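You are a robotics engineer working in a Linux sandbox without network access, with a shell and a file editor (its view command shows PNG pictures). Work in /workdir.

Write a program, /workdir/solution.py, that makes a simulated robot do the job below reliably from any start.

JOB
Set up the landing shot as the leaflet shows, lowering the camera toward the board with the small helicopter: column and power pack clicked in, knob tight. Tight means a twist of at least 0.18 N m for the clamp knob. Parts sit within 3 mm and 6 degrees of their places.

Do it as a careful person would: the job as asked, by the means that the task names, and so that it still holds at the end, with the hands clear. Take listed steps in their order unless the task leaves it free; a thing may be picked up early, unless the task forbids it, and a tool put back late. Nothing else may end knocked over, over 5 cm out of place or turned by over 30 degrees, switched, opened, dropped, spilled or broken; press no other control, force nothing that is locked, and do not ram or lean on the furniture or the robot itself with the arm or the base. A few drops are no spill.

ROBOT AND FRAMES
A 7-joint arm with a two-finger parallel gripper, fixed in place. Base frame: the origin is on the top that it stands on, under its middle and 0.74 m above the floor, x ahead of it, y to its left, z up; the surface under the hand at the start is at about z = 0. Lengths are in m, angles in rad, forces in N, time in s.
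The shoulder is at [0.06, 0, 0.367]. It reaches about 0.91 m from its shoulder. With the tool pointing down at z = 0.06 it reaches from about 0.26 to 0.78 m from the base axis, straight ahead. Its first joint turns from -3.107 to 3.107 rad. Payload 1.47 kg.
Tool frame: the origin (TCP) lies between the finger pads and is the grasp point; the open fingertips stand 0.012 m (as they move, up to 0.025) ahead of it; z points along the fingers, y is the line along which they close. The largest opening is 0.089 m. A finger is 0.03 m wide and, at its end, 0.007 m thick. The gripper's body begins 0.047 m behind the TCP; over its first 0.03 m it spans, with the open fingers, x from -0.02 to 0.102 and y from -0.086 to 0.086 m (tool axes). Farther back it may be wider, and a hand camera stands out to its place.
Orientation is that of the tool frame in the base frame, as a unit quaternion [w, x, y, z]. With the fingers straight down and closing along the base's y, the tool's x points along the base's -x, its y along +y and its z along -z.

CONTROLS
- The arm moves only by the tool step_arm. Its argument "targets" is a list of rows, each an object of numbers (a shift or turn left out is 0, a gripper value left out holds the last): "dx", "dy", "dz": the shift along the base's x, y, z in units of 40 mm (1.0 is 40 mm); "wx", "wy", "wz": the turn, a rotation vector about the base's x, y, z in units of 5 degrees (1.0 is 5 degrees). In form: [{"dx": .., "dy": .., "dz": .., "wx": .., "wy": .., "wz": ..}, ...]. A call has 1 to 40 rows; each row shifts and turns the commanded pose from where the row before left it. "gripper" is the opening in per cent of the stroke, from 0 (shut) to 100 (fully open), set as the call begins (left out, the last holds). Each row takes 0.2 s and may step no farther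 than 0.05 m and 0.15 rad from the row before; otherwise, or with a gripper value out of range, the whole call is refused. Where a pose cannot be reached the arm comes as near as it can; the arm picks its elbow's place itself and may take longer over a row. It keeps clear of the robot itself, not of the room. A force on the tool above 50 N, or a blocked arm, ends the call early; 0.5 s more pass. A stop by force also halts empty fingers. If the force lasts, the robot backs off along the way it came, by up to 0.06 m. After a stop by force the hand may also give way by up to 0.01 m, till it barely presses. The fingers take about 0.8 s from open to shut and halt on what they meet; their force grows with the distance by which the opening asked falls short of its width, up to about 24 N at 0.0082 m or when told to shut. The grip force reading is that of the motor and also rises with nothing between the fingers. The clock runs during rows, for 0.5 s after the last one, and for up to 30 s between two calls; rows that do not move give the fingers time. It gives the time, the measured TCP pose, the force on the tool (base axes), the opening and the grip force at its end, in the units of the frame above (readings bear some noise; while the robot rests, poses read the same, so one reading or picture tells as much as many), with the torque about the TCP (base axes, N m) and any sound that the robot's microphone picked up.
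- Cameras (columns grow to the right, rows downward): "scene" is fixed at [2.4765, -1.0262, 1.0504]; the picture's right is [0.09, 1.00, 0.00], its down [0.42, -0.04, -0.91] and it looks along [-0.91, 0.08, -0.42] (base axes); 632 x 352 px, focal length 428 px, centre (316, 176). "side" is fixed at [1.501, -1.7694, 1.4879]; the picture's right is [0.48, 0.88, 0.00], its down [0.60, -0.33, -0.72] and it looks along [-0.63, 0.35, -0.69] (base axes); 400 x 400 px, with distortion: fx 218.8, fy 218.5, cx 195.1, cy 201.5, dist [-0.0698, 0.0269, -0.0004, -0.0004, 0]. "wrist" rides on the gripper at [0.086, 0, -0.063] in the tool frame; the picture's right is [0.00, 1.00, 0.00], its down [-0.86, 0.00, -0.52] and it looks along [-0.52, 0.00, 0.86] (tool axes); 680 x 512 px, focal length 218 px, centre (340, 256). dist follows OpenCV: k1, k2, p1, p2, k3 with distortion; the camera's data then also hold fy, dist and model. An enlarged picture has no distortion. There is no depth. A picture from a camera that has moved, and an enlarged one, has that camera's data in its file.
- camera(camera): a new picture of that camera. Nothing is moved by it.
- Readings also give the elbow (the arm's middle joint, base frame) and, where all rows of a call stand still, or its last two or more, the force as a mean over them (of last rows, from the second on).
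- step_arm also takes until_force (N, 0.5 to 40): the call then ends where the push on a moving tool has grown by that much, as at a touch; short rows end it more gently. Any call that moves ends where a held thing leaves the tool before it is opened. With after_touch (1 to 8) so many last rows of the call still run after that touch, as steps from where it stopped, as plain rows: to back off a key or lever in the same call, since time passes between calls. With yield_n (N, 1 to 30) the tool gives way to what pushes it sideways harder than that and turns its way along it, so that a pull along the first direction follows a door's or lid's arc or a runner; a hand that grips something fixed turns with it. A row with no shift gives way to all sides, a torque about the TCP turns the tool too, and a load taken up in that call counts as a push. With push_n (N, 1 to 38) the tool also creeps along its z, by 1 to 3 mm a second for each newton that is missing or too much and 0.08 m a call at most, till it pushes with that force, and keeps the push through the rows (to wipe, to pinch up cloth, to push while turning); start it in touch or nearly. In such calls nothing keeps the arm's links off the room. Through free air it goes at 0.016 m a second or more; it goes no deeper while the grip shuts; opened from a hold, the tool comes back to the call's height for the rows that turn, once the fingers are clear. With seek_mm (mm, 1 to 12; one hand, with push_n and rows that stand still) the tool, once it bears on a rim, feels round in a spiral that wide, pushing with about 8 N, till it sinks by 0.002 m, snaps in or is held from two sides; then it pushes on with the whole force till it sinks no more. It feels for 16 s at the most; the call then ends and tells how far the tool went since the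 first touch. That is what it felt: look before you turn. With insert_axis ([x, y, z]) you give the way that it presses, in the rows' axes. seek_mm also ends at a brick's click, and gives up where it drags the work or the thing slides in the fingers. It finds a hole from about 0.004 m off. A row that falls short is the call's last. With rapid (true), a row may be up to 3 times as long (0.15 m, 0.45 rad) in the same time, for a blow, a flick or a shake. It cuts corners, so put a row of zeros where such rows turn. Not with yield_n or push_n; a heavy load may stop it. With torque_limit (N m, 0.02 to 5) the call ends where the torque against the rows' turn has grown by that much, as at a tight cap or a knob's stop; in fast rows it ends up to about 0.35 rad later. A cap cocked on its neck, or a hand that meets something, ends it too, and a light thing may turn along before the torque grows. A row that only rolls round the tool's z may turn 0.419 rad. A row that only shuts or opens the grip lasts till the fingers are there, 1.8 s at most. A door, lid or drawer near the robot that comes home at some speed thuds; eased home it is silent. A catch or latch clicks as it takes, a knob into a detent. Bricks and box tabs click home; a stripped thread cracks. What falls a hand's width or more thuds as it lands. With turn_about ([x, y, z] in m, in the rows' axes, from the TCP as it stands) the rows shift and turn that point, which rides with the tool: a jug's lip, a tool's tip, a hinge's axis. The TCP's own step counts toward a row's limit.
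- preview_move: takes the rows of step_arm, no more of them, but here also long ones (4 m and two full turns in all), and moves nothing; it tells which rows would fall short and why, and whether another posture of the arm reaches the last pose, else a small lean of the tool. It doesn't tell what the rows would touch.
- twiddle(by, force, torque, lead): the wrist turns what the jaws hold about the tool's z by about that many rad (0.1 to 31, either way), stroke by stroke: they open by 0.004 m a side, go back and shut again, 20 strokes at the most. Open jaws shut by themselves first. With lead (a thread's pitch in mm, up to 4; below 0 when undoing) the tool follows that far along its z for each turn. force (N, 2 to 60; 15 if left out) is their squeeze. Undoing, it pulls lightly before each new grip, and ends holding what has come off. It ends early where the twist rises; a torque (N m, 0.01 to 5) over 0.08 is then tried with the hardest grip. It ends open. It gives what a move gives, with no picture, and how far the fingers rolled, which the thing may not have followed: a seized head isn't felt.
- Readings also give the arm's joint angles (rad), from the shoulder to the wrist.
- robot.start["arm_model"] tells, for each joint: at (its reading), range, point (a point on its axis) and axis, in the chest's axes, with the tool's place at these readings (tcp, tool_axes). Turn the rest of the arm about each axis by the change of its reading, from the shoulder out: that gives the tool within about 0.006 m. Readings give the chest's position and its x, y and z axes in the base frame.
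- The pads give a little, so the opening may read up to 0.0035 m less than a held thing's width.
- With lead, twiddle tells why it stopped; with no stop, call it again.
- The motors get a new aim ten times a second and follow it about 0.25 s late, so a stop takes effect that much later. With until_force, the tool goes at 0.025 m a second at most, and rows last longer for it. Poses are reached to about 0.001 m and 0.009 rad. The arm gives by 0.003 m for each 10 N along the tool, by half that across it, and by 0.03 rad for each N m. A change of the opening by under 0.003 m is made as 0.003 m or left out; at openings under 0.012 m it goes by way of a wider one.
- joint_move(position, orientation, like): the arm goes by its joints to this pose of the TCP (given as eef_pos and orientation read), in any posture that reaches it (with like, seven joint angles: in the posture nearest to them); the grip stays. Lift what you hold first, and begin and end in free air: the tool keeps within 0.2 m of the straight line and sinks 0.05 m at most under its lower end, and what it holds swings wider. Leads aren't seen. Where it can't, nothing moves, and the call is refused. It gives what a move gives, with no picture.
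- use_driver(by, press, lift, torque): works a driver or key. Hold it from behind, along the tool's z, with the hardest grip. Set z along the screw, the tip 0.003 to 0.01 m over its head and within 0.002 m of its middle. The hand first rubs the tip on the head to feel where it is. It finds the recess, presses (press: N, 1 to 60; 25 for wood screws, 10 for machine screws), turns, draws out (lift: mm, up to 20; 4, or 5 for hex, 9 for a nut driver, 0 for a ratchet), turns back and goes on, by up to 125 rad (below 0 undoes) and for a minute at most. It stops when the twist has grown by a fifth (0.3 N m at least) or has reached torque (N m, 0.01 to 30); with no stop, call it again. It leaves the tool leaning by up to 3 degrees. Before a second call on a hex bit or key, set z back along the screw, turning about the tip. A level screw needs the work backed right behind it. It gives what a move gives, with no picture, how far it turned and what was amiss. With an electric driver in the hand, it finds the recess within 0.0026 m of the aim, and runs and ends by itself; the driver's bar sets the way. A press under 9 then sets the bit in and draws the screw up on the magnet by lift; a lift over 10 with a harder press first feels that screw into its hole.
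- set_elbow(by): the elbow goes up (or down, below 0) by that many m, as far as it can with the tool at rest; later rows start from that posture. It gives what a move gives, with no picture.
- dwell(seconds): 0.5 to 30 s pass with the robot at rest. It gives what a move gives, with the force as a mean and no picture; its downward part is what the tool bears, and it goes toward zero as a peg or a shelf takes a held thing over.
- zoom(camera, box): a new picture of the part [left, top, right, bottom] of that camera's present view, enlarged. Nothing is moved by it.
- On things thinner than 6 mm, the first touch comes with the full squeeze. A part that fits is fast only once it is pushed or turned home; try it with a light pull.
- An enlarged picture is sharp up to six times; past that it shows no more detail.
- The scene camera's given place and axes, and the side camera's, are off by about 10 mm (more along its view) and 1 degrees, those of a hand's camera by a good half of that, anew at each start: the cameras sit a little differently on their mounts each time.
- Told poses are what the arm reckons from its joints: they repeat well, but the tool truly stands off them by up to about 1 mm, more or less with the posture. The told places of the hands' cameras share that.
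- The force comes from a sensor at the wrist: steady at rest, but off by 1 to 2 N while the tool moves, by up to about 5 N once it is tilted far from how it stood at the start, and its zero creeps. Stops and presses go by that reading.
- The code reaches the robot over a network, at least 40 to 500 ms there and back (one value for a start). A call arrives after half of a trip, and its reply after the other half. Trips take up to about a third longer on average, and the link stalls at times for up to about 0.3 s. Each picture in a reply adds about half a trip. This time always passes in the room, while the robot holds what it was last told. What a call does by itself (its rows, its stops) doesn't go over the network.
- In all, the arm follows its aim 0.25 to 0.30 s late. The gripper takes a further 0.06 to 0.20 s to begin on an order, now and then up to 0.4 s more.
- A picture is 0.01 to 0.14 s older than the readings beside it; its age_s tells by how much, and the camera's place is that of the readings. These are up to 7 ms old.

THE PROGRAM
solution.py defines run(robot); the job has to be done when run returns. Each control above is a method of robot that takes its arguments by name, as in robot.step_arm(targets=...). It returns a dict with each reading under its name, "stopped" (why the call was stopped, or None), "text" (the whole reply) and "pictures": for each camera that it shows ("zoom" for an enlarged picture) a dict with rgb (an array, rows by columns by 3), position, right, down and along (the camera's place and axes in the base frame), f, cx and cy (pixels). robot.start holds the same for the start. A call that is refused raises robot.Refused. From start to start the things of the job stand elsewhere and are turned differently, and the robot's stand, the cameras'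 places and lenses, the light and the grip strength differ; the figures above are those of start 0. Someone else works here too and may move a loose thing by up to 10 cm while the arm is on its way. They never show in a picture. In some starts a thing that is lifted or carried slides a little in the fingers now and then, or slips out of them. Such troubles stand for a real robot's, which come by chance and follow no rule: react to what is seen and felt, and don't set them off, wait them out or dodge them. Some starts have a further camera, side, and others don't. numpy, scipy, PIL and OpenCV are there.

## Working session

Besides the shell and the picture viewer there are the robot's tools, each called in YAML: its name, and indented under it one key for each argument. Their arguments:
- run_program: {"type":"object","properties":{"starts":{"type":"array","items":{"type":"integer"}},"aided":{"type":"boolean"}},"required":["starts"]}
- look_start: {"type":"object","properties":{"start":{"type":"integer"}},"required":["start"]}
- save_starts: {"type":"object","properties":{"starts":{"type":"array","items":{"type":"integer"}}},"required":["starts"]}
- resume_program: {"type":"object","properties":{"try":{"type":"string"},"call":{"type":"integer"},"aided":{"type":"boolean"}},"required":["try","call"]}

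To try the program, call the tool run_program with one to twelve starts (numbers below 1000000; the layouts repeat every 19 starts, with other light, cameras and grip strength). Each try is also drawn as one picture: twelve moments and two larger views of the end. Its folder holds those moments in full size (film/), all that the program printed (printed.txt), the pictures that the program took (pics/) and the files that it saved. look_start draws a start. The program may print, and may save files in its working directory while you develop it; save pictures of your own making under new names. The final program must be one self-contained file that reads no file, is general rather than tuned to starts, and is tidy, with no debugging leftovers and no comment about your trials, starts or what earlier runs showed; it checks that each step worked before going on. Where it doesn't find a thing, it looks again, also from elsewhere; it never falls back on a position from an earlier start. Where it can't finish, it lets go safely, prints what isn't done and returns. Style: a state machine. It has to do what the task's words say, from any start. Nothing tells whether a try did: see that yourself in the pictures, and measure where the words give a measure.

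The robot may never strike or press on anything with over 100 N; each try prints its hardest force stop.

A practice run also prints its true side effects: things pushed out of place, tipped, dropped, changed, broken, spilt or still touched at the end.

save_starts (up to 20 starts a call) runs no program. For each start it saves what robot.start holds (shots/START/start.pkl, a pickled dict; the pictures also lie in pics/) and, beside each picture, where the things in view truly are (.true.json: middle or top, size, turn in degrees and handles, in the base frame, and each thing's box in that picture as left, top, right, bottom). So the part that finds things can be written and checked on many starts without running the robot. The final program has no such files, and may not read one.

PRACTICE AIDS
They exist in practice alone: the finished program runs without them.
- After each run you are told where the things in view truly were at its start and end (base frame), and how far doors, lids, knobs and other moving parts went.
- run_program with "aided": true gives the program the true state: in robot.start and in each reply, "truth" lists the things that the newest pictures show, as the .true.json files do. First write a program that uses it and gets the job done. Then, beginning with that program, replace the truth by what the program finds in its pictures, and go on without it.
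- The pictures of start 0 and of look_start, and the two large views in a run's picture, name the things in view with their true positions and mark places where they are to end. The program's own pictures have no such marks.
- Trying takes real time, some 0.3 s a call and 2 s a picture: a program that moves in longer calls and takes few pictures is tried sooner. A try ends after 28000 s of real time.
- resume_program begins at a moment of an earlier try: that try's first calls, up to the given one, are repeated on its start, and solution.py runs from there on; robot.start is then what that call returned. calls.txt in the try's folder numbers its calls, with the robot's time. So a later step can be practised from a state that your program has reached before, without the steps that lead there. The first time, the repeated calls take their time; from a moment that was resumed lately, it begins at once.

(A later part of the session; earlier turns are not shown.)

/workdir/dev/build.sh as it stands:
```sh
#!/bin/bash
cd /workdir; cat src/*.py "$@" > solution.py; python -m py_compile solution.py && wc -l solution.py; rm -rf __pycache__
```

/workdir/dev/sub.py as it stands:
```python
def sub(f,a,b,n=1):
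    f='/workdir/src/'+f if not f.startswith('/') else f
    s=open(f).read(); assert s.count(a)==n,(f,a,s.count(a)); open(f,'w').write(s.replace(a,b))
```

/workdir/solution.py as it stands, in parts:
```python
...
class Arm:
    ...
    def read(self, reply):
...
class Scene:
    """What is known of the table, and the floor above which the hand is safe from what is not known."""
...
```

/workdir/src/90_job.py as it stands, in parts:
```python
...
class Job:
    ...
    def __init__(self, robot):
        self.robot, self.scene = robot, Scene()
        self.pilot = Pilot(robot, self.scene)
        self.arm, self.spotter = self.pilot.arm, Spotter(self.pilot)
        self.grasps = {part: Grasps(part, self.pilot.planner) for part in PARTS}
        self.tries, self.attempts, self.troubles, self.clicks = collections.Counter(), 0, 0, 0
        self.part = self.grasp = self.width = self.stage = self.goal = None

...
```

```bash
cd /workdir && grep -n "\.robot" dev/log.py dev/sim.py dev/x_*.py | head; cat dev/mk.sh; cat dev/log.py | head -80
```

```text
#!/bin/bash
# mk.sh [stop-state|-] [state pickle] [extra.py]
cd /workdir; rm -f /tmp/opt.py; touch /tmp/opt.py
[ -n "$1" ] && [ "$1" != - ] && echo "DEV['stop']='$1'" >> /tmp/opt.py
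[ -n "$2" ] && [ "$2" != - ] && python -c "
import base64,zlib,os,sys
f='$2'; print('DEV[\"resume\"]=(%r,%r)'%(os.path.basename(f)[:-3],base64.b64encode(zlib.compress(open(f,'rb').read())).decode()))" >> /tmp/opt.py
dev/build.sh dev/log.py /tmp/opt.py $3


# ---- dev logging
import pickle, time, functools, io, sys, traceback
np.set_printoptions(precision=1,suppress=True,linewidth=200)
DEV=dict(resume=None,stop=None,calls=0,t=0,truth={},n=0,state='')
NAMES={'black boulder':BLACK_BOULDER,'white boulder':WHITE_BOULDER,'small helicopter':HELICOPTER,'column':COLUMN,'camera bracket':BRACKET,'clamp knob':KNOB,'ring lamp':LAMP,'descent camera':CAMERA,'power pack':PACK}
_trace=open('trace.txt','w')
def log(*a): print(*a,file=_trace,flush=True)
def mm(v): return np.round(1000*np.asarray(v),1)
def dg(v): return np.round(np.degrees(v),1)
_call=Arm.call
def _c(self,control,**k):
    DEV['calls']+=1
    try: r=_call(self,control,**k)
    except Trouble as e: DEV['calls']-=1; log('   REFUSED',e,str(k)[:400],'from',self.q.tolist()); raise
    if control=='joint_move': log('   #%d'%DEV['calls'],'swing',mm(r['eef_pos']),np.round(r['joint angles'],2).tolist(),'off',round(np.abs(np.array(r['joint angles'])-k['like']).max(),2))
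    tr=r.get('truth')
    if tr:
        for t in (tr['things'] if isinstance(tr,dict) else tr):
            if t['name'] in NAMES: DEV['truth'][NAMES[t['name']]]=t
    if 'time_s' in r: DEV['t']=r['time_s']
    if 'eef_pos' in r and control not in('joint_move',) or r.get('stopped'):
        rows=k.get('targets',[]); tot=[40*sum(x.get(a,0) for x in rows) for a in('dx','dy','dz')]
        opt={a:(round(b,3) if isinstance(b,float) else b) for a,b in k.items() if a not in('targets','position','orientation','like')}
        known=('time_s','eef_pos','orientation','contact_force','ft_torque','width','finger_force','joint angles','elbow','chest','joints allow','mean force','truth','stops so far')
        extra=' | '.join(l for l in r['text'].split('\n') if not l.startswith(known))[:400].replace('the force on the tool changed by as much as was asked; the commanded pose now lies on the row\'s line, as far along as the tool got','touch')
        log('   #%d'%DEV['calls'],control,len(rows),np.array(tot),opt or '','->',mm(r['eef_pos']),'F',np.array(r.get('mean force',r['contact_force'])),'T',mm(r['ft_torque']),'w',mm(r['width']),extra)
    return r
Arm.call=_c
def draw(view,bodies,others=()):
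    im=view.rgb.copy()
    for shape,T in bodies:
        idx=view.visible_edges(shape,T,[b for b in list(bodies)+list(others) if b[0] is not shape])
        for u,v in view.project(apply(T,shape.points[idx])): cv2.circle(im,(int(u*16),int(v*16)),16,(255,0,255),-1,cv2.LINE_AA,4)
    return im
_look=Arm.look
def _l(self,*a,**k):
    v=_look(self,*a,**k); DEV['n']+=1; DEV['view']=v; DEV['drawn']=[]
    v.name='v%03d_%s'%(DEV['n'],DEV['state'])
    pickle.dump(dict(png=cv2.imencode('.jpg',v.rgb,[1,97])[1],f=v.f,cx=v.c[0]+.5,cy=v.c[1]+.5,tool=v.tool,mount=self.mount,width=self.width,tone=v.tone,truth=list(DEV['truth'].values())),open(v.name+'.pkl','wb'))
    return v
Arm.look=_l
def overlay(shape,T):
    v=DEV['view']; DEV['drawn'].append((shape,T)); cv2.imwrite(v.name+'.jpg',draw(v,DEV['drawn'])[...,::-1])
_fit=fit
def fit(*a,**k):
    r=_fit(*a,**k); DEV['fit']=r; DEV.setdefault('sup',[]).append(round(r[1],2)); return r
_locate=locate
def locate(part,*a,**k):
    T,r=_locate(part,*a,**k); t=DEV['truth'].get(part)
    log('  locate',DEV['view'].name,part.name,round(r,2),'' if T is None or not t else 'err %s %s'%(mm(apply(T,part.shape.middle)-t['centre']),dg(yaw_of(flat(0,0,-np.radians(t['yaw']))@T)) if t['tilt']<5 else 'tilt %d/%d'%(dg(np.arccos(np.clip(T[2,2],-1,1))),t['tilt'])))
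    if r>POSSIBLE: overlay(part.shape,T)
    return T,r
_mh=Spotter.measure_held
def _m(self,view,*a,**k):
    p=self.pilot; old=p.arm.pose@p.in_hand; DEV['sup']=[]
    try: r=_mh(self,view,*a,**k)
    finally:
        new=p.arm.pose@p.in_hand; t=DEV['truth'].get(p.held)
        log('  held',view.name,'sup',DEV['sup'][:1],max(DEV['sup'],default=0),len(DEV['sup']),'change',mm(new[:3,3]-old[:3,3]),dg(rotation_between(old,new)),'' if not t else 'err %s %s'%(mm(apply(new,p.held.shape.middle)-t['centre']),dg(yaw_of(flat(0,0,-np.radians(t['yaw']))@new)) if t['tilt']<5 else ''))
        overlay(p.held.shape,new)
    return r
Spotter.measure_held=_m
_ms=Spotter.measure_seat
def _s(self,part,view,*a,**k):
    old=self.scene.home(part)
    try: r=_ms(self,part,view,*a,**k)
    finally: overlay(BOARD_CLOSE if part.bearer is None else part.bearer.shape,DEV['fit'][0])
    log('  seat',view.name,'sup',DEV['sup'][-1],'' if r is None else 'change %s %s'%(mm(r[:3,3]-old[:3,3]),dg(rotation_between(old,r))[2]))
    return r
Spotter.measure_seat=_s
_mp=Spotter.measure_placed
def _p(self,parts,*a,**k):
    DEV['sup']=[]; r=_mp(self,parts,*a,**k); sc=self.scene
    for p,s in zip(parts,DEV['sup'][-len(parts):]):
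        t=DEV['truth'].get(p); T=sc.parts.get(p)
        if T is None or p.bearer not in (None,*sc.parts): log('  placed',p.name,s,'LOST'); continue
        h=sc.home(p)
        log('  placed',p.name,s,'off',mm(T[:3,3]-h[:3,3]),dg(rotation_between(h,T)),'' if not t else 'err %s %s tilt %s'%(mm(apply(T,p.shape.middle)-t['centre']),dg(yaw_of(flat(0,0,-np.radians(t['yaw']))@T)),t['tilt']))
```

```bash
cd /workdir && grep -n "\.robot" dev/log.py dev/sim.py; python - <<'E'
exec(open('dev/sub.py').read())
sub('90_job.py',"""        self.robot, self.scene = robot, Scene()
        self.pilot = Pilot""","""        self.scene = Scene()
        self.pilot = Pilot""")
E
dev/build.sh; cp solution.py /workdir/dev/final_candidate_1.py; tail -5 solution.py
```

```text
2055 solution.py


def run(robot):
    job = Job(robot)
    job.run(job.find_board)
```

run_program:
  starts: [200,201,202,203,204,205,206,207,208,209,210,211]
  aided: false

```text
start 200: the program ran to its end; ended at 782 s after 410 calls; force stops 0; side effects: none; picture: runs/052_start200/film.png
truly, at the start (base frame, m): black boulder middle [0.239, 0.193, 0.015], turned 4.0 degrees; white boulder middle [0.272, -0.018, 0.015], turned 76.0 degrees; small helicopter middle [0.163, 0.318, 0.035], turned -178.0 degrees; camera bracket middle [0.713, 0.017, 0.009], turned -14.0 degrees; ring lamp middle [0.786, 0.343, 0.017], turned -138.0 degrees; descent camera middle [0.894, -0.014, 0.038], turned -120.0 degrees; column middle [0.308, 0.245, 0.015], turned -94.0 degrees; clamp knob middle [0.768, 0.155, 0.009], turned -5.0 degrees; power pack middle [0.493, -0.044, 0.01], turned -18.0 degrees
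truly, at the end (base frame, m): black boulder middle [0.434, 0.15, 0.033], turned 0.0 degrees; white boulder middle [0.607, 0.204, 0.033], turned 1.0 degrees; small helicopter middle [0.521, 0.164, 0.053], turned -180.0 degrees; camera bracket middle [0.52, 0.211, 0.167], turned 0.0 degrees; ring lamp middle [0.52, 0.164, 0.171], turned -28.0 degrees; descent camera middle [0.52, 0.164, 0.194], turned -180.0 degrees; column middle [0.52, 0.27, 0.104], turned 180.0 degrees; clamp knob middle [0.52, 0.27, 0.185], turned 147.0 degrees; power pack middle [0.52, 0.164, 0.235], turned -180.0 degrees; camera rig leaflet middle [0.503, 0.464, 0.133], turned 2.0 degrees
carry: the arm was stopped: the held thing left the tool; the commanded pose is now the measured one
The landing shot is set up.

start 201: the program ran to its end; ended at 1116 s after 461 calls; force stops 0; side effects: none; picture: runs/052_start201/film.png
truly, at the start (base frame, m): black boulder middle [0.616, -0.357, 0.015], turned 174.0 degrees; white boulder middle [0.733, -0.293, 0.015], turned 169.0 degrees; small helicopter middle [0.55, -0.454, 0.035], turned 67.0 degrees; camera bracket middle [0.236, -0.164, 0.009], turned -127.0 degrees; ring lamp middle [0.407, 0.01, 0.017], turned 83.0 degrees; descent camera middle [0.306, -0.081, 0.038], turned -45.0 degrees; column middle [0.621, -0.207, 0.015], turned 101.0 degrees; power pack middle [0.461, -0.124, 0.01], turned 112.0 degrees
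truly, at the end (base frame, m): black boulder middle [0.543, -0.33, 0.033], turned 135.0 degrees; white boulder middle [0.381, -0.245, 0.033], turned 136.0 degrees; small helicopter middle [0.471, -0.279, 0.053], turned -45.0 degrees; camera bracket middle [0.438, -0.312, 0.167], turned 135.0 degrees; ring lamp middle [0.472, -0.28, 0.171], turned 163.0 degrees; descent camera middle [0.472, -0.28, 0.194], turned -45.0 degrees; column middle [0.396, -0.353, 0.104], turned 135.0 degrees; clamp knob middle [0.396, -0.353, 0.185], turned -3.0 degrees; power pack middle [0.472, -0.28, 0.235], turned -45.0 degrees
pick: the fingers missed the helicopter
pick: the arm was stopped: stopped in row 5: the held thing left the tool; the commanded pose is now the measured one
pick: the arm was stopped: stopped in row 6: the held thing left the tool; the commanded pose is now the measured one
The landing shot is set up.

start 202: the program ran to its end; ended at 889 s after 420 calls; force stops 0; side effects: none; picture: runs/052_start202/film.png
truly, at the start (base frame, m): black boulder middle [0.659, 0.075, 0.015], turned -167.0 degrees; white boulder middle [0.779, -0.038, 0.015], turned -122.0 degrees; small helicopter middle [0.645, -0.022, 0.035], turned -175.0 degrees; camera bracket middle [0.243, -0.22, 0.009], turned -88.0 degrees; ring lamp middle [0.206, -0.085, 0.017], turned -27.0 degrees; descent camera middle [0.323, -0.114, 0.038], turned -52.0 degrees; column middle [0.754, -0.289, 0.015], turned 103.0 degrees; clamp knob middle [0.215, 0.052, 0.009], turned 7.0 degrees; camera rig leaflet middle [0.462, -0.382, 0.133], turned -178.0 degrees
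truly, at the end (base frame, m): black boulder middle [0.568, -0.1, 0.033], turned 179.0 degrees; white boulder middle [0.392, -0.156, 0.033], turned -180.0 degrees; small helicopter middle [0.48, -0.115, 0.053], turned 180.0 degrees; camera bracket middle [0.481, -0.161, 0.167], turned 180.0 degrees; ring lamp middle [0.481, -0.115, 0.171], turned 109.0 degrees; descent camera middle [0.482, -0.115, 0.194], turned 0.0 degrees; column middle [0.48, -0.22, 0.104], turned 0.0 degrees; clamp knob middle [0.48, -0.22, 0.185], turned -13.0 degrees; power pack middle [0.482, -0.115, 0.235], turned 180.0 degrees; camera rig leaflet middle [0.462, -0.382, 0.133], turned -178.0 degrees
The landing shot is set up.

start 203: the program ran to its end; ended at 861 s after 403 calls; force stops 0; side effects: none; picture: runs/052_start203/film.png
truly, at the start (base frame, m): small helicopter middle [0.323, 0.1, 0.035], turned -91.0 degrees; camera bracket middle [0.786, 0.172, 0.009], turned 41.0 degrees; ring lamp middle [0.481, 0.07, 0.017], turned 107.0 degrees; descent camera middle [0.6, 0.209, 0.038], turned 49.0 degrees; column middle [0.107, 0.336, 0.015], turned -17.0 degrees; clamp knob middle [0.49, 0.004, 0.009], turned 95.0 degrees; power pack middle [0.621, 0.484, 0.01], turned -113.0 degrees; camera rig leaflet middle [0.289, 0.525, 0.133], turned -3.0 degrees
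truly, at the end (base frame, m): black boulder middle [0.283, 0.25, 0.033], turned 0.0 degrees; white boulder middle [0.458, 0.305, 0.033], turned 0.0 degrees; small helicopter middle [0.37, 0.265, 0.053], turned 180.0 degrees; camera bracket middle [0.37, 0.311, 0.167], turned 0.0 degrees; ring lamp middle [0.37, 0.265, 0.171], turned 141.0 degrees; descent camera middle [0.371, 0.265, 0.194], turned 1.0 degrees; column middle [0.37, 0.37, 0.104], turned 0.0 degrees; clamp knob middle [0.37, 0.37, 0.185], turned 140.0 degrees; power pack middle [0.371, 0.265, 0.235], turned -179.0 degrees; camera rig leaflet middle [0.289, 0.525, 0.133], turned -3.0 degrees
The landing shot is set up.

start 204: the program ran to its end; ended at 759 s after 367 calls; force stops 0; side effects: none; picture: runs/052_start204/film.png
truly, at the start (base frame, m): black boulder middle [0.241, 0.182, 0.015], turned 38.0 degrees; white boulder middle [0.169, 0.117, 0.015], turned 81.0 degrees; small helicopter middle [0.198, 0.31, 0.035], turned -42.0 degrees; camera bracket middle [0.557, 0.086, 0.009], turned 76.0 degrees; ring lamp middle [0.725, 0.279, 0.017], turned -54.0 degrees; descent camera middle [0.765, 0.071, 0.038], turned -111.0 degrees; column middle [0.302, 0.004, 0.015], turned -100.0 degrees; clamp knob middle [0.652, 0.202, 0.009], turned -153.0 degrees; power pack middle [0.417, 0.072, 0.01], turned 112.0 degrees
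truly, at the end (base frame, m): black boulder middle [0.383, 0.2, 0.033], turned -1.0 degrees; white boulder middle [0.559, 0.254, 0.033], turned 0.0 degrees; small helicopter middle [0.47, 0.215, 0.053], turned 0.0 degrees; camera bracket middle [0.47, 0.261, 0.167], turned 0.0 degrees; ring lamp middle [0.47, 0.215, 0.171], turned -44.0 degrees; descent camera middle [0.471, 0.216, 0.194], turned 180.0 degrees; column middle [0.47, 0.32, 0.104], turned 180.0 degrees; clamp knob middle [0.47, 0.32, 0.185], turned -151.0 degrees; power pack middle [0.471, 0.215, 0.235], turned 179.0 degrees; camera rig leaflet middle [0.542, 0.46, 0.133], turned 0.0 degrees
pick: the fingers missed the bracket
The landing shot is set up.

start 205: the program ran to its end; ended at 499 s after 202 calls; force stops 0; side effects: none; picture: runs/052_start205/film.png
truly, at the start (base frame, m): black boulder middle [0.315, 0.054, 0.015], turned 56.0 degrees; small helicopter middle [0.248, 0.178, 0.035], turned 132.0 degrees; camera bracket middle [0.742, 0.355, 0.009], turned 67.0 degrees; ring lamp middle [0.65, 0.074, 0.017], turned 88.0 degrees; descent camera middle [0.616, 0.191, 0.038], turned -113.0 degrees; column middle [0.231, 0.389, 0.015], turned -134.0 degrees; clamp knob middle [0.449, 0.135, 0.009], turned 109.0 degrees; power pack middle [0.778, 0.251, 0.01], turned -119.0 degrees
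truly, at the end (base frame, m): black boulder middle [0.333, 0.249, 0.033], turned 0.0 degrees; white boulder middle [0.508, 0.305, 0.033], turned 1.0 degrees; small helicopter middle [0.22, 0.121, 0.021], turned 140.0 degrees; camera bracket middle [0.742, 0.355, 0.009], turned 67.0 degrees; ring lamp middle [0.65, 0.074, 0.017], turned 88.0 degrees; descent camera middle [0.616, 0.191, 0.038], turned -113.0 degrees; column middle [0.231, 0.389, 0.015], turned -134.0 degrees; clamp knob middle [0.449, 0.135, 0.009], turned 109.0 degrees; power pack middle [0.778, 0.251, 0.01], turned -119.0 degrees
pick: the arm was stopped: stopped in row 7: the held thing left the tool; the commanded pose is now the measured one
choose: no way to grasp the helicopter
choose: no way to grasp the helicopter
choose: no way to grasp the helicopter
choose: no way to grasp the helicopter
choose: no way to grasp the helicopter
choose: no way to grasp the helicopter
choose: no way to grasp the helicopter
choose: no way to grasp the helicopter
choose: no way to grasp the helicopter
choose: no way to grasp the helicopter
choose: no way to grasp the helicopter
Not done: helicopter, column, bracket, knob, lamp, camera, power pack

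start 206: the program ran to its end; ended at 974 s after 398 calls; force stops 0; side effects: none; picture: runs/052_start206/film.png
truly, at the start (base frame, m): black boulder middle [0.602, 0.305, 0.015], turned -141.0 degrees; white boulder middle [0.601, 0.472, 0.015], turned -70.0 degrees; small helicopter middle [0.756, 0.347, 0.035], turned -97.0 degrees; camera bracket middle [0.38, -0.193, 0.009], turned 93.0 degrees; ring lamp middle [0.214, -0.205, 0.017], turned -113.0 degrees; descent camera middle [0.393, 0.38, 0.038], turned -38.0 degrees; column middle [0.656, 0.247, 0.086], turned -151.0 degrees; camera rig leaflet middle [0.639, -0.014, 0.133], turned -137.0 degrees
truly, at the end (base frame, m): black boulder middle [0.472, 0.259, 0.033], turned -136.0 degrees; white boulder middle [0.387, 0.097, 0.033], turned -137.0 degrees; small helicopter middle [0.421, 0.187, 0.053], turned 45.0 degrees; camera bracket middle [0.454, 0.155, 0.167], turned -135.0 degrees; ring lamp middle [0.421, 0.188, 0.171], turned -30.0 degrees; descent camera middle [0.422, 0.188, 0.194], turned 46.0 degrees; column middle [0.495, 0.113, 0.104], turned 135.0 degrees; clamp knob middle [0.495, 0.113, 0.185], turned -146.0 degrees; power pack middle [0.421, 0.188, 0.236], turned 45.0 degrees; camera rig leaflet middle [0.639, -0.014, 0.133], turned -137.0 degrees
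The landing shot is set up.

start 207: the program ran to its end; ended at 823 s after 402 calls; force stops 0; side effects: none; picture: runs/052_start207/film.png
truly, at the start (base frame, m): black boulder middle [0.313, 0.035, 0.015], turned 18.0 degrees; white boulder middle [0.179, 0.098, 0.015], turned 96.0 degrees; small helicopter middle [0.227, 0.214, 0.035], turned 9.0 degrees; camera bracket middle [0.777, 0.224, 0.009], turned -83.0 degrees; ring lamp middle [0.608, -0.018, 0.017], turned 24.0 degrees; descent camera middle [0.802, -0.028, 0.038], turned 21.0 degrees; column middle [0.291, 0.312, 0.015], turned 16.0 degrees; clamp knob middle [0.638, 0.065, 0.009], turned 179.0 degrees; power pack middle [0.691, 0.144, 0.01], turned 106.0 degrees
truly, at the end (base frame, m): black boulder middle [0.384, 0.15, 0.033], turned -1.0 degrees; white boulder middle [0.558, 0.205, 0.033], turned 3.0 degrees; small helicopter middle [0.47, 0.164, 0.053], turned 0.0 degrees; camera bracket middle [0.47, 0.211, 0.167], turned 0.0 degrees; ring lamp middle [0.47, 0.165, 0.171], turned 47.0 degrees; descent camera middle [0.47, 0.166, 0.194], turned 1.0 degrees; column middle [0.47, 0.27, 0.104], turned 180.0 degrees; clamp knob middle [0.47, 0.27, 0.185], turned -166.0 degrees; power pack middle [0.47, 0.165, 0.236], turned 180.0 degrees; camera rig leaflet middle [0.48, 0.471, 0.133], turned 0.0 degrees
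pick: the fingers missed the helicopter
The landing shot is set up.

start 208: the program ran to its end; ended at 1040 s after 447 calls; force stops 0; side effects: none; picture: runs/052_start208/film.png
truly, at the start (base frame, m): black boulder middle [0.275, -0.013, 0.015], turned 52.0 degrees; white boulder middle [0.154, 0.009, 0.015], turned 74.0 degrees; small helicopter middle [0.199, 0.198, 0.035], turned -166.0 degrees; camera bracket middle [0.723, 0.305, 0.009], turned 94.0 degrees; ring lamp middle [0.483, -0.043, 0.017], turned -15.0 degrees; descent camera middle [0.817, 0.052, 0.038], turned 170.0 degrees; column middle [0.147, 0.343, 0.015], turned -88.0 degrees; clamp knob middle [0.438, 0.059, 0.009], turned -94.0 degrees; power pack middle [0.361, 0.331, 0.01], turned 169.0 degrees; camera rig leaflet middle [0.431, 0.47, 0.133], turned 0.0 degrees
truly, at the end (base frame, m): black boulder middle [0.333, 0.15, 0.033], turned 0.0 degrees; white boulder middle [0.508, 0.205, 0.033], turned 0.0 degrees; small helicopter middle [0.42, 0.165, 0.053], turned 180.0 degrees; camera bracket middle [0.42, 0.211, 0.167], turned 0.0 degrees; ring lamp middle [0.42, 0.165, 0.171], turned 18.0 degrees; descent camera middle [0.42, 0.165, 0.194], turned -179.0 degrees; column middle [0.42, 0.27, 0.104], turned 180.0 degrees; clamp knob middle [0.42, 0.27, 0.185], turned -83.0 degrees; power pack middle [0.42, 0.165, 0.235], turned -180.0 degrees
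The landing shot is set up.

start 209: the program ran to its end; ended at 834 s after 381 calls; force stops 0; side effects: none; picture: runs/052_start209/film.png
truly, at the start (base frame, m): black boulder middle [0.264, 0.121, 0.015], turned 32.0 degrees; white boulder middle [0.185, 0.054, 0.015], turned 82.0 degrees; small helicopter middle [0.52, 0.024, 0.035], turned 128.0 degrees; camera bracket middle [0.811, 0.166, 0.009], turned 110.0 degrees; ring lamp middle [0.717, -0.036, 0.017], turned -70.0 degrees; descent camera middle [0.818, -0.063, 0.038], turned 114.0 degrees; column middle [0.238, 0.257, 0.015], turned -33.0 degrees; clamp knob middle [0.628, 0.052, 0.009], turned -167.0 degrees; power pack middle [0.698, 0.245, 0.01], turned -92.0 degrees; camera rig leaflet middle [0.572, 0.437, 0.133], turned -1.0 degrees
truly, at the end (base frame, m): black boulder middle [0.432, 0.15, 0.033], turned 0.0 degrees; white boulder middle [0.607, 0.205, 0.033], turned 0.0 degrees; small helicopter middle [0.52, 0.165, 0.053], turned 0.0 degrees; camera bracket middle [0.52, 0.211, 0.167], turned 0.0 degrees; ring lamp middle [0.521, 0.165, 0.171], turned -45.0 degrees; descent camera middle [0.521, 0.165, 0.194], turned -180.0 degrees; column middle [0.52, 0.27, 0.104], turned 180.0 degrees; clamp knob middle [0.52, 0.27, 0.185], turned -155.0 degrees; power pack middle [0.521, 0.165, 0.236], turned 179.0 degrees; camera rig leaflet middle [0.572, 0.437, 0.133], turned -1.0 degrees
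pick: the fingers missed the knob
The landing shot is set up.

start 210: the program ran to its end; ended at 890 s after 386 calls; force stops 0; side effects: none; picture: runs/052_start210/film.png
truly, at the start (base frame, m): black boulder middle [0.238, 0.651, 0.015], turned -82.0 degrees; white boulder middle [0.068, 0.678, 0.015], turned -50.0 degrees; small helicopter middle [0.314, 0.625, 0.035], turned 100.0 degrees; camera bracket middle [0.365, 0.145, 0.009], turned -6.0 degrees; ring lamp middle [0.271, 0.205, 0.017], turned -102.0 degrees; descent camera middle [0.089, 0.302, 0.038], turned -51.0 degrees; column middle [0.098, 0.536, 0.015], turned 54.0 degrees; clamp knob middle [0.235, 0.031, 0.009], turned -118.0 degrees; power pack middle [0.477, 0.21, 0.01], turned -63.0 degrees
truly, at the end (base frame, m): black boulder middle [0.25, 0.517, 0.033], turned -91.0 degrees; small helicopter middle [0.265, 0.43, 0.053], turned 90.0 degrees; camera bracket middle [0.311, 0.431, 0.167], turned -90.0 degrees; ring lamp middle [0.265, 0.431, 0.171], turned 106.0 degrees; descent camera middle [0.265, 0.432, 0.194], turned -89.0 degrees; column middle [0.37, 0.43, 0.104], turned -90.0 degrees; clamp knob middle [0.37, 0.43, 0.185], turned 69.0 degrees; power pack middle [0.265, 0.432, 0.236], turned 90.0 degrees; camera rig leaflet middle [0.542, 0.511, 0.133], turned -97.0 degrees
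pick: the arm was stopped: stopped in row 8: the held thing left the tool; the commanded pose is now the measured one
The landing shot is set up.

start 211: the program ran to its end; ended at 868 s after 409 calls; force stops 0; side effects: none; picture: runs/052_start211/film.png
truly, at the start (base frame, m): black boulder middle [0.321, -0.074, 0.015], turned -19.0 degrees; white boulder middle [0.195, -0.058, 0.015], turned 33.0 degrees; small helicopter middle [0.398, -0.023, 0.035], turned 130.0 degrees; camera bracket middle [0.822, -0.262, 0.009], turned -43.0 degrees; ring lamp middle [0.536, -0.452, 0.017], turned 4.0 degrees; descent camera middle [0.365, -0.284, 0.038], turned -63.0 degrees; column middle [0.264, -0.235, 0.015], turned 73.0 degrees; clamp knob middle [0.665, -0.303, 0.009], turned -109.0 degrees; power pack middle [0.617, -0.156, 0.01], turned -45.0 degrees; camera rig leaflet middle [0.665, -0.012, 0.133], turned -46.0 degrees
truly, at the end (base frame, m): black boulder middle [0.376, -0.165, 0.033], turned -45.0 degrees; white boulder middle [0.539, -0.25, 0.033], turned -45.0 degrees; small helicopter middle [0.449, -0.216, 0.053], turned 135.0 degrees; camera bracket middle [0.482, -0.183, 0.167], turned -45.0 degrees; ring lamp middle [0.448, -0.216, 0.171], turned 14.0 degrees; descent camera middle [0.448, -0.216, 0.194], turned -43.0 degrees; column middle [0.523, -0.141, 0.104], turned 135.0 degrees; clamp knob middle [0.523, -0.141, 0.185], turned -115.0 degrees; power pack middle [0.448, -0.216, 0.235], turned 137.0 degrees; camera rig leaflet middle [0.665, -0.012, 0.133], turned -46.0 degrees
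The landing shot is set up.
```

View /workdir/runs/052_start205/film.png

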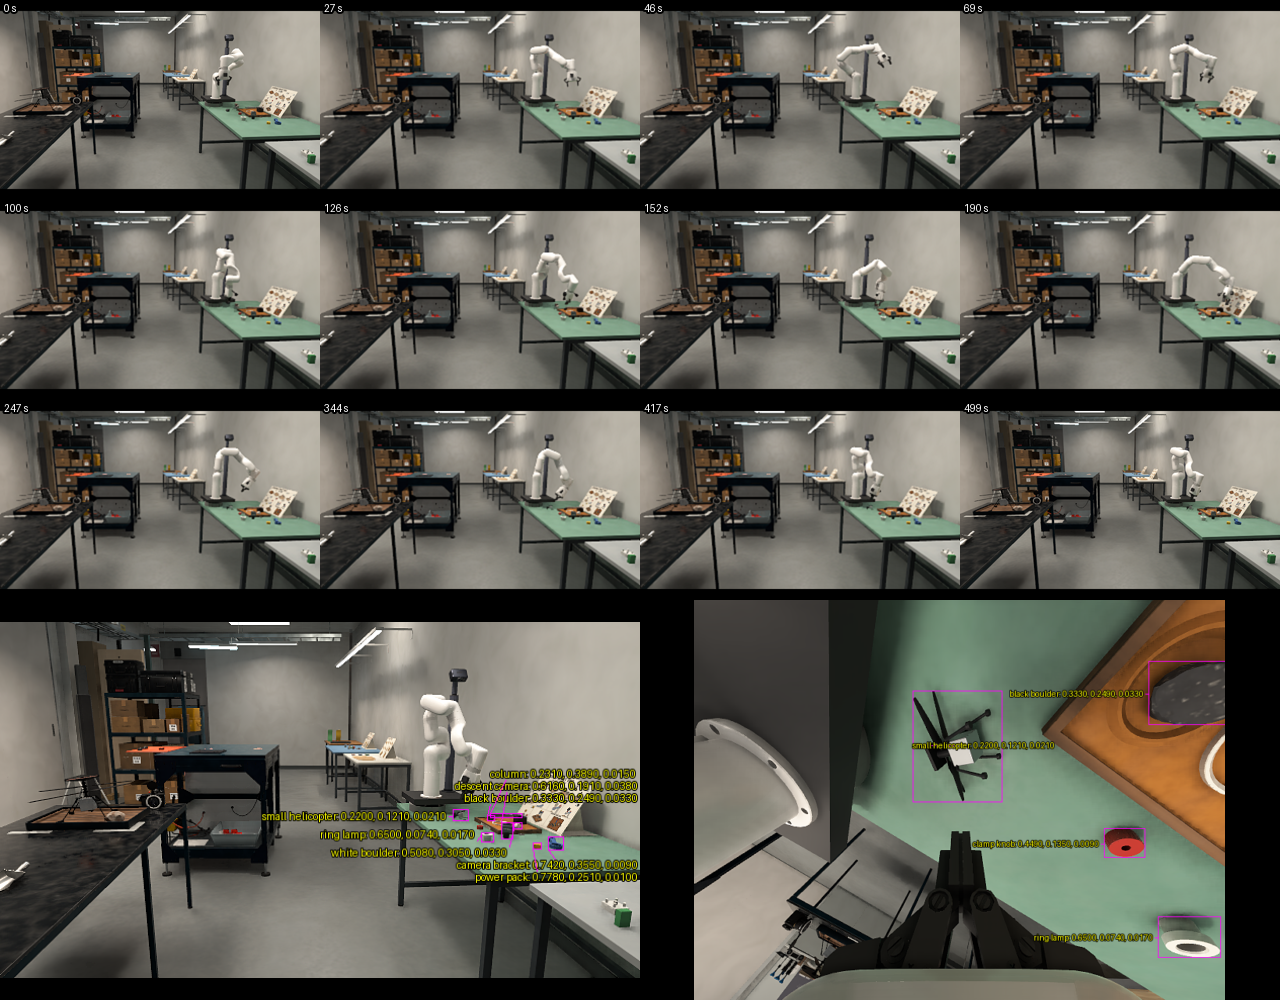

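```bash
cd /workdir && ls runs/052_start205 runs/052_start205/film; ls runs/052_start205/pics | tail -30; tail -60 runs/052_start205/calls.txt | cut -c1-200; ls runs/052_start210/pics | tail -8
```

```text
runs/052_start205:
calls.txt
film
film.png
pics
printed.txt
solution.py

runs/052_start205/film:
00_0s.png
01_27s.png
02_46s.png
03_69s.png
04_100s.png
05_126s.png
06_152s.png
07_190s.png
08_247s.png
09_344s.png
10_417s.png
11_499s.png
206_zoom.json
206_zoom.png
208_zoom.json
208_zoom.png
210_zoom.json
210_zoom.png
214_zoom.json
214_zoom.png
216_zoom.json
216_zoom.png
218_zoom.json
218_zoom.png
222_zoom.json
222_zoom.png
224_zoom.json
224_zoom.png
226_zoom.json
226_zoom.png
230_zoom.json
230_zoom.png
232_zoom.json
232_zoom.png
234_zoom.json
234_zoom.png
237_zoom.json
237_zoom.png
240_zoom.json
240_zoom.png
242_zoom.json
242_zoom.png
141 300.9 s joint_move
142 301.2 s zoom
143 303.6 s joint_move
144 303.9 s zoom
145 317.4 s step_arm
146 319.1 s joint_move
147 319.4 s zoom
148 325.6 s joint_move
149 325.9 s zoom
150 328.2 s joint_move
151 328.5 s zoom
152 343.8 s step_arm
153 345.0 s joint_move
154 345.3 s zoom
155 351.4 s joint_move
156 351.8 s zoom
157 354.1 s joint_move
158 354.5 s zoom
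159 368.0 s step_arm
160 369.7 s joint_move
161 370.0 s zoom
162 376.1 s joint_move
163 376.4 s zoom
164 378.7 s joint_move
165 379.0 s zoom
166 392.7 s step_arm
167 393.8 s joint_move
168 394.2 s zoom
169 400.3 s joint_move
170 400.6 s zoom
171 402.9 s joint_move
172 403.3 s zoom
173 416.7 s step_arm
174 418.4 s joint_move
175 418.8 s zoom
176 424.9 s joint_move
177 425.2 s zoom
178 427.4 s joint_move
179 427.8 s zoom
180 441.9 s step_arm
181 443.1 s joint_move
182 443.4 s zoom
183 449.6 s joint_move
184 449.9 s zoom
185 452.2 s joint_move
186 452.6 s zoom
187 464.9 s step_arm
188 466.6 s joint_move
189 466.9 s zoom
190 473.0 s joint_move
191 473.3 s zoom
192 475.5 s joint_move
193 475.9 s zoom
194 488.4 s step_arm
195 489.5 s joint_move
196 489.9 s zoom
197 496.0 s joint_move
198 496.3 s zoom
199 498.6 s joint_move
200 498.9 s zoom
433_zoom.json
433_zoom.png
434_zoom.json
434_zoom.png
435_zoom.json
435_zoom.png
436_zoom.json
436_zoom.png
```

```bash
cd /workdir && cat dev/lib.py; sed -n 80,200p dev/log.py; cat dev/sim.py; cat runs/052_start205/pics/242_zoom.json; sed -n 110,141p runs/052_start205/calls.txt
```

```text
import glob as _g
for _f in sorted(_g.glob('/workdir/src/*.py')): exec(compile(open(_f).read(),_f,'exec'))
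import pickle, json, glob, time, sys, os
np.set_printoptions(precision=4,suppress=True,linewidth=200)
def show(name,rgb): cv2.imwrite(name,np.ascontiguousarray(rgb[...,::-1]))
def draw(view, bodies, others=(), im=None, col=(255,0,255)):
    im=view.rgb.copy() if im is None else im
    for shape,T in bodies:
        idx=view.visible_edges(shape,T,[b for b in list(bodies)+list(others) if b[0] is not shape])
        for u,v in view.project(apply(T,shape.points[idx])):
            cv2.circle(im,(int(u*16),int(v*16)),int(16*.8),col,-1,cv2.LINE_AA,4)
    return im
def label(im,s):
    im=np.ascontiguousarray(im); cv2.putText(im,str(s),(4,22),0,.7,(0,0,0),4); cv2.putText(im,str(s),(4,22),0,.7,(255,255,0),2); return im
def grid(ims,cols,sc=1,name='/workdir/pics/m.png'):
    ims=[cv2.resize(i,None,fx=sc,fy=sc,interpolation=cv2.INTER_AREA) for i in ims]
    while len(ims)%cols: ims.append(ims[0]*0)
    show(name,np.vstack([np.hstack(ims[i:i+cols]) for i in range(0,len(ims),cols)]))
def start_of(s): return pickle.load(open(f'/workdir/shots/{s}/start.pkl','rb'))
def truth_of(s):
    T={}
    for f in glob.glob(f'/workdir/shots/{s}/pics/*.true.json'):
        for t in json.load(open(f))['things']: T[t['name']]=t
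    return T
class FakeRobot:
    def __init__(s,st): s.start=st
def ldv(f,mount=None):
    p=pickle.load(open(f,'rb')); p['rgb']=cv2.imdecode(p['png'],1)
    v=View(p,p['tool'],p['mount'] if mount is None else mount,p['width']); v.p=p
    tr=p.get('truth') or []
    if isinstance(tr,dict): tr=tr['things']
    v.truth={t['name']:t for t in tr}
    return v
NAMES={'black boulder':BLACK_BOULDER,'white boulder':WHITE_BOULDER,'small helicopter':HELICOPTER,'column':COLUMN,'camera bracket':BRACKET,'clamp knob':KNOB,'ring lamp':LAMP,'descent camera':CAMERA,'power pack':PACK}
def true_pose(t):
    p=NAMES[t['name']]; R=turn(0,0,np.radians(t['yaw']))
    if t['tilt']>45: R=R@(turn(0,np.radians(t['tilt']),0) if p is COLUMN else turn(-np.radians(t['tilt']),0,0))
    mid=p.shape.middle*[1,1,1] if 'boulder' not in p.name else np.array([0,0,.015])
    return frame(R,t['centre'])@shift(*-mid)
class _U(pickle.Unpickler):
    def persistent_load(s,n): return next(p for p in PARTS if p.name==n)
def ldstate(f): return _U(open(glob.glob(f)[0],'rb')).load()
def ldv2(f):
    p=pickle.load(open(glob.glob(f)[0],'rb')); p['rgb']=cv2.imdecode(p['png'],1)
    v=View(p,p['tool'],p['mount'],p['width'],p['tone']); v.truth={NAMES[t['name']]:t for t in p['truth']}; v.name=os.path.basename(f)[:-4]; return v
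        log('  placed',p.name,s,'off',mm(T[:3,3]-h[:3,3]),dg(rotation_between(h,T)),'' if not t else 'err %s %s tilt %s'%(mm(apply(T,p.shape.middle)-t['centre']),dg(yaw_of(flat(0,0,-np.radians(t['yaw']))@T)),t['tilt']))
    if T is not None: overlay(p.shape,T)
    return r
Spotter.measure_placed=_p
_lo=Pilot.lower
def _lw(self,*a,**k):
    r=_lo(self,*a,**k); log('  left',mm(r)); return r
Pilot.lower=_lw
class _P(pickle.Pickler):
    def persistent_id(s,o): return o.name if isinstance(o,Part) else None
class _U(pickle.Unpickler):
    def persistent_load(s,n): return next(p for p in PARTS if p.name==n)
def _state(job):
    return dict(job={k:v for k,v in vars(job).items() if k not in('robot','scene','pilot','arm','spotter','grasps')},scene=vars(job.scene),
        pilot={k:v for k,v in vars(job.pilot).items() if k not in('arm','planner','scene')},arm=dict(mount=job.arm.mount,tone=job.arm.tone,focal=job.arm.focal,clicks=job.arm.clicks,q=job.arm.q,aim=job.arm.aim,pose=job.arm.pose,width=job.arm.width))
class Halt(BaseException): pass
def _wrap(f):
    @functools.wraps(f)
    def g(job):
        part=job.part.name.replace(' ','-') if job.part else ''
        DEV['state']=f.__name__+'_'+part
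        _P(open('s%03d_%s.pk'%(DEV['calls'],DEV['state']),'wb')).dump(_state(job))
        log('==',DEV['state'],'t',DEV['t'],'call',DEV['calls'],'cpu',round(time.process_time()))
        if DEV['stop'] and DEV['state'].startswith(DEV['stop']): raise Halt
        try: return f(job)
        except Trouble as e: log('  TROUBLE',e); raise
        except Exception: log('  TROUBLE BUG',traceback.format_exc()); print('BUG'); raise
    return g
for _n in 'find_board calibrate find_leaflet survey choose approach pick carry set_down align seat true_up tighten press release check inspect recover unload give_up'.split():
    if hasattr(Job,_n): setattr(Job,_n,_wrap(getattr(Job,_n)))
def run(robot):
    job=Job(robot); state=job.find_board
    if DEV['resume']:
        name,data=DEV['resume']; import base64,zlib
        s=_U(io.BytesIO(zlib.decompress(base64.b64decode(data)))).load()
        vars(job).update(s['job']); vars(job.scene).update(s['scene']); vars(job.pilot).update(s['pilot']); vars(job.arm).update({k:v for k,v in s['arm'].items() if k not in('q','pose','width','aim') or k=='aim' and norm(v[:3,3]-job.arm.pose[:3,3])<.002})
        DEV['calls']=int(name[1:].split('_')[0]); state=getattr(job,'_'.join(name.split('_')[1:-1]))
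    try: job.run(state)
    except Halt: print('halted')
    except Exception: log(traceback.format_exc()); raise
    print('end t',DEV['t'],'calls',DEV['calls'],'cpu',round(time.process_time()),'troubles',job.troubles)
# kinematic dry run of the whole state machine on synthetic layouts
exec(open('/workdir/dev/t20.py').read())
import traceback
START=start_of(0); kin=pl.kin
class Dummy:
    def __init__(s,t): s.tool=t
class Bot:
    class Refused(Exception): pass
    def __init__(s): s.start=START; s.q=np.array(START['joint angles']); s.T=kin.forward(s.q)[0][0]; s.w=STROKE; s.notes=[]; s.n=0
    def reply(s,**k):
        x,y,z,w=Rot.from_matrix(s.T[:3,:3]).as_quat(); s.n+=1
        return {'orientation':[w,x,y,z],'eef_pos':s.T[:3,3].tolist(),'joint angles':s.q.tolist(),'width':s.w,'contact_force':[0,0,0],'stopped':None,'text':'',**k}
    def note(s,m):
        if not s.notes or s.notes[-1].split(':')[0]!=(s.state+':'): s.notes.append(s.state+': '+m)
    def watch(s,Q):
        j=s.job; sc=j.scene; T=kin.forward(Q)[0]; st=s.state.split('_')[0]
        boxes=sc.boxes(j.part) if st in('pick','release','tighten','press','set','true') else sc.boxes()
        g=min(pl.gaps(Q,boxes).min(),clearance(carried(T,hand_spheres(s.w)),boxes).min())
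        if g<-.0015: s.note('hand/arm gap %.1f'%(1000*g))
        if j.pilot.held is not None and st in('carry','pick'):
            g=clearance(carried(T@j.pilot.in_hand,j.pilot.held.spheres),sc.boxes()); g=g[lowest(T@j.pilot.in_hand,j.pilot.held.spheres)>.005]
            if len(g) and g.min()<-.003: s.note('load gap %.1f'%(1000*g.min()))
    def track(s,targets):
        T,q,Q,short=s.T,s.q,[],False
        for r in targets:
            d=np.array([r.get(k,0) for k in ROW_KEYS])*ROW_UNITS; T=frame(turn(*d[3:])@T[:3,:3],T[:3,3]+d[:3])
            qq,ok=kin.inverse(T,q,margin=.02); q=qq[0]; Q.append(q); short|=not ok[0] and norm(kin.forward(q)[0][0][:3,3]-T[:3,3])>.002
        return T,np.array(Q),short
    def preview_move(s,targets): return {'text':'fall short' if s.track(targets)[2] else ''}
    def step_arm(s,targets,gripper=None,**k):
        if gripper is not None: s.w=gripper/100*STROKE if gripper>0 else s.job.width-.0005 if s.state.startswith('pick') else 0.
        T,Q,short=s.track(targets)
        if short: s.note('falls short')
        s.T,s.q=T,Q[-1]; s.watch(Q)
        return s.reply(heard='snap' if k.get('push_n',0)>10 else '')
    def joint_move(s,position,orientation,like):
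        w,x,y,z=orientation; T=frame(Rot.from_quat([x,y,z,w]).as_matrix(),position); q,ok=kin.inverse(T,np.array(like),margin=.02)
        if not ok[0]: raise s.Refused('no way there')
        s.watch(np.linspace(s.q,q[0],25)); s.T,s.q=T,q[0]; return s.reply()
    def twiddle(s,**k): return s.reply(stopped='rose to the torque')
Arm.look=lambda s,*a:Dummy(s.pose)
def _lower(s,level,force): s.arm.move_by((level-s.arm.aim[2,3])*UP); return 0.
Pilot.lower=_lower
Spotter.scan=lambda s,*a:None
def _rel(s,part,views,stances=()):
    if stances:
        T=s.scene.parts[part]; st=max(part.stances,key=lambda U:(part.twins[:,:3,:3]@T[2,:3]@U[2,:3]).max())
        best=max((part.twins[:,:3,:3]@st[2,:3]),key=lambda u:u@T[2,:3]); R=Rot.align_vectors([UP],[T[:3,:3]@best])[0].as_matrix()@T[:3,:3]
        s.scene.parts[part]=shift(*apply(T,part.balance)*(1,1,0))@part.set_on_table(R)
Spotter.relocate=_rel
Spotter.measure_held=lambda s,v:None
Spotter.measure_seat=lambda s,part,v,held=():s.scene.home(part)
def _mp(s,parts,point,distance,sides):
    tried=[]
    for _ in range(sides): s.pilot.face(point,distance,0.65,tried); tried.append(s.arm.pose)
    for p in parts: s.scene.parts[p]=p.turned_like(s.scene.parts[p],s.scene.home(p))
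Spotter.measure_placed=_mp
def dry(seed,verbose=False):
    sc=synth(seed) if seed>=19 else scene_of(seed); bot=Bot(); job=Job.__new__(Job); G0=Grasps
    globals()['Grasps']=lambda p,planner:GR[p]
    try: job.__init__(bot)
    finally: globals()['Grasps']=G0
    for g in GR.values(): g.used.clear(); g.shunned.clear()
    bot.job=job; J=job.scene; J.board=sc.board; J.is_table=sc.is_table; job.arm.mount=CAMERA_IN_TOOL.copy(); J.floor=SEARCH_HEIGHT; bot.state='look'
    for p in PARTS:
        if p not in sc.parts: sc.parts[p]=shift(*sc.free_spots(p,np.array([.4,0,0]))[0])@p.stances[0]
    try:
        tried=[]
        for _ in range(5): job.pilot.face(J.board[:3,3],.3,.45,tried[-4:]); tried.append(job.arm.pose)
        job.pilot.face(apply(J.board,(0,.2,.12)),.36,.8)
    except Trouble as e: bot.note(str(e))
    J.leaflet=sc.leaflet; J.parts=sc.parts; state=job.survey; hist=[]
    while state is not None:
        bot.state=state.__name__+'_'+(job.part.name[:3] if job.part else '')
        if verbose: print(bot.state,job.arm.pose[:3,3],job.arm.q.round(2))
        try: state=state()
        except Exception as e:
            bot.note(('' if isinstance(e,Trouble) else traceback.format_exc()[-300:])+str(e)); job.troubles+=1
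            if job.troubles==1 and job.part: _P(open('/tmp/tr_%d_%s.pk'%(seed,job.part.name.replace(' ','-')),'wb')).dump(vars(J))
            state=None if state==job.give_up or job.troubles>5 else job.recover
    notes=collections.Counter(bot.notes)
    return ('ok  ' if len(J.done)==9 else 'FAIL')+' tries %d '%sum(job.tries.values())+'; '.join('%s x%d'%kv if kv[1]>1 else kv[0] for kv in notes.items())
if sys.argv[0].endswith('sim.py'):
  for seed in (range(*map(int,sys.argv[1:])) if sys.argv[1]!='l' else map(int,sys.argv[2:])):
    t=time.time(); print('%3d'%seed,dry(seed),round(time.time()-t),flush=True)
{"position": [0.2378, 0.1988, 0.1998], "right": [0.8372, 0.4678, -0.2834], "down": [0.5402, -0.6266, 0.5617], "along": [0.0851, -0.6233, -0.7774], "f": 503.2, "cx": 341.2, "cy": 408.1, "age_s": 0.036}110 206.4 s step_arm
111 207.8 s step_arm
112 210.0 s step_arm
113 211.4 s step_arm
114 214.1 s joint_move
115 216.6 s joint_move
116 217.0 s camera
117 217.5 s zoom
118 225.5 s joint_move
119 225.8 s zoom
120 229.3 s joint_move
121 229.6 s zoom
122 233.6 s joint_move
123 233.9 s zoom
124 247.5 s step_arm
125 249.0 s joint_move
126 249.3 s zoom
127 255.4 s joint_move
128 255.8 s zoom
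129 258.1 s joint_move
130 258.5 s zoom
131 269.3 s step_arm
132 271.0 s joint_move
133 271.3 s zoom
134 277.4 s joint_move
135 277.8 s zoom
136 279.9 s joint_move
137 280.3 s zoom
138 293.3 s step_arm
139 294.5 s joint_move
140 294.8 s zoom
141 300.9 s joint_move
```

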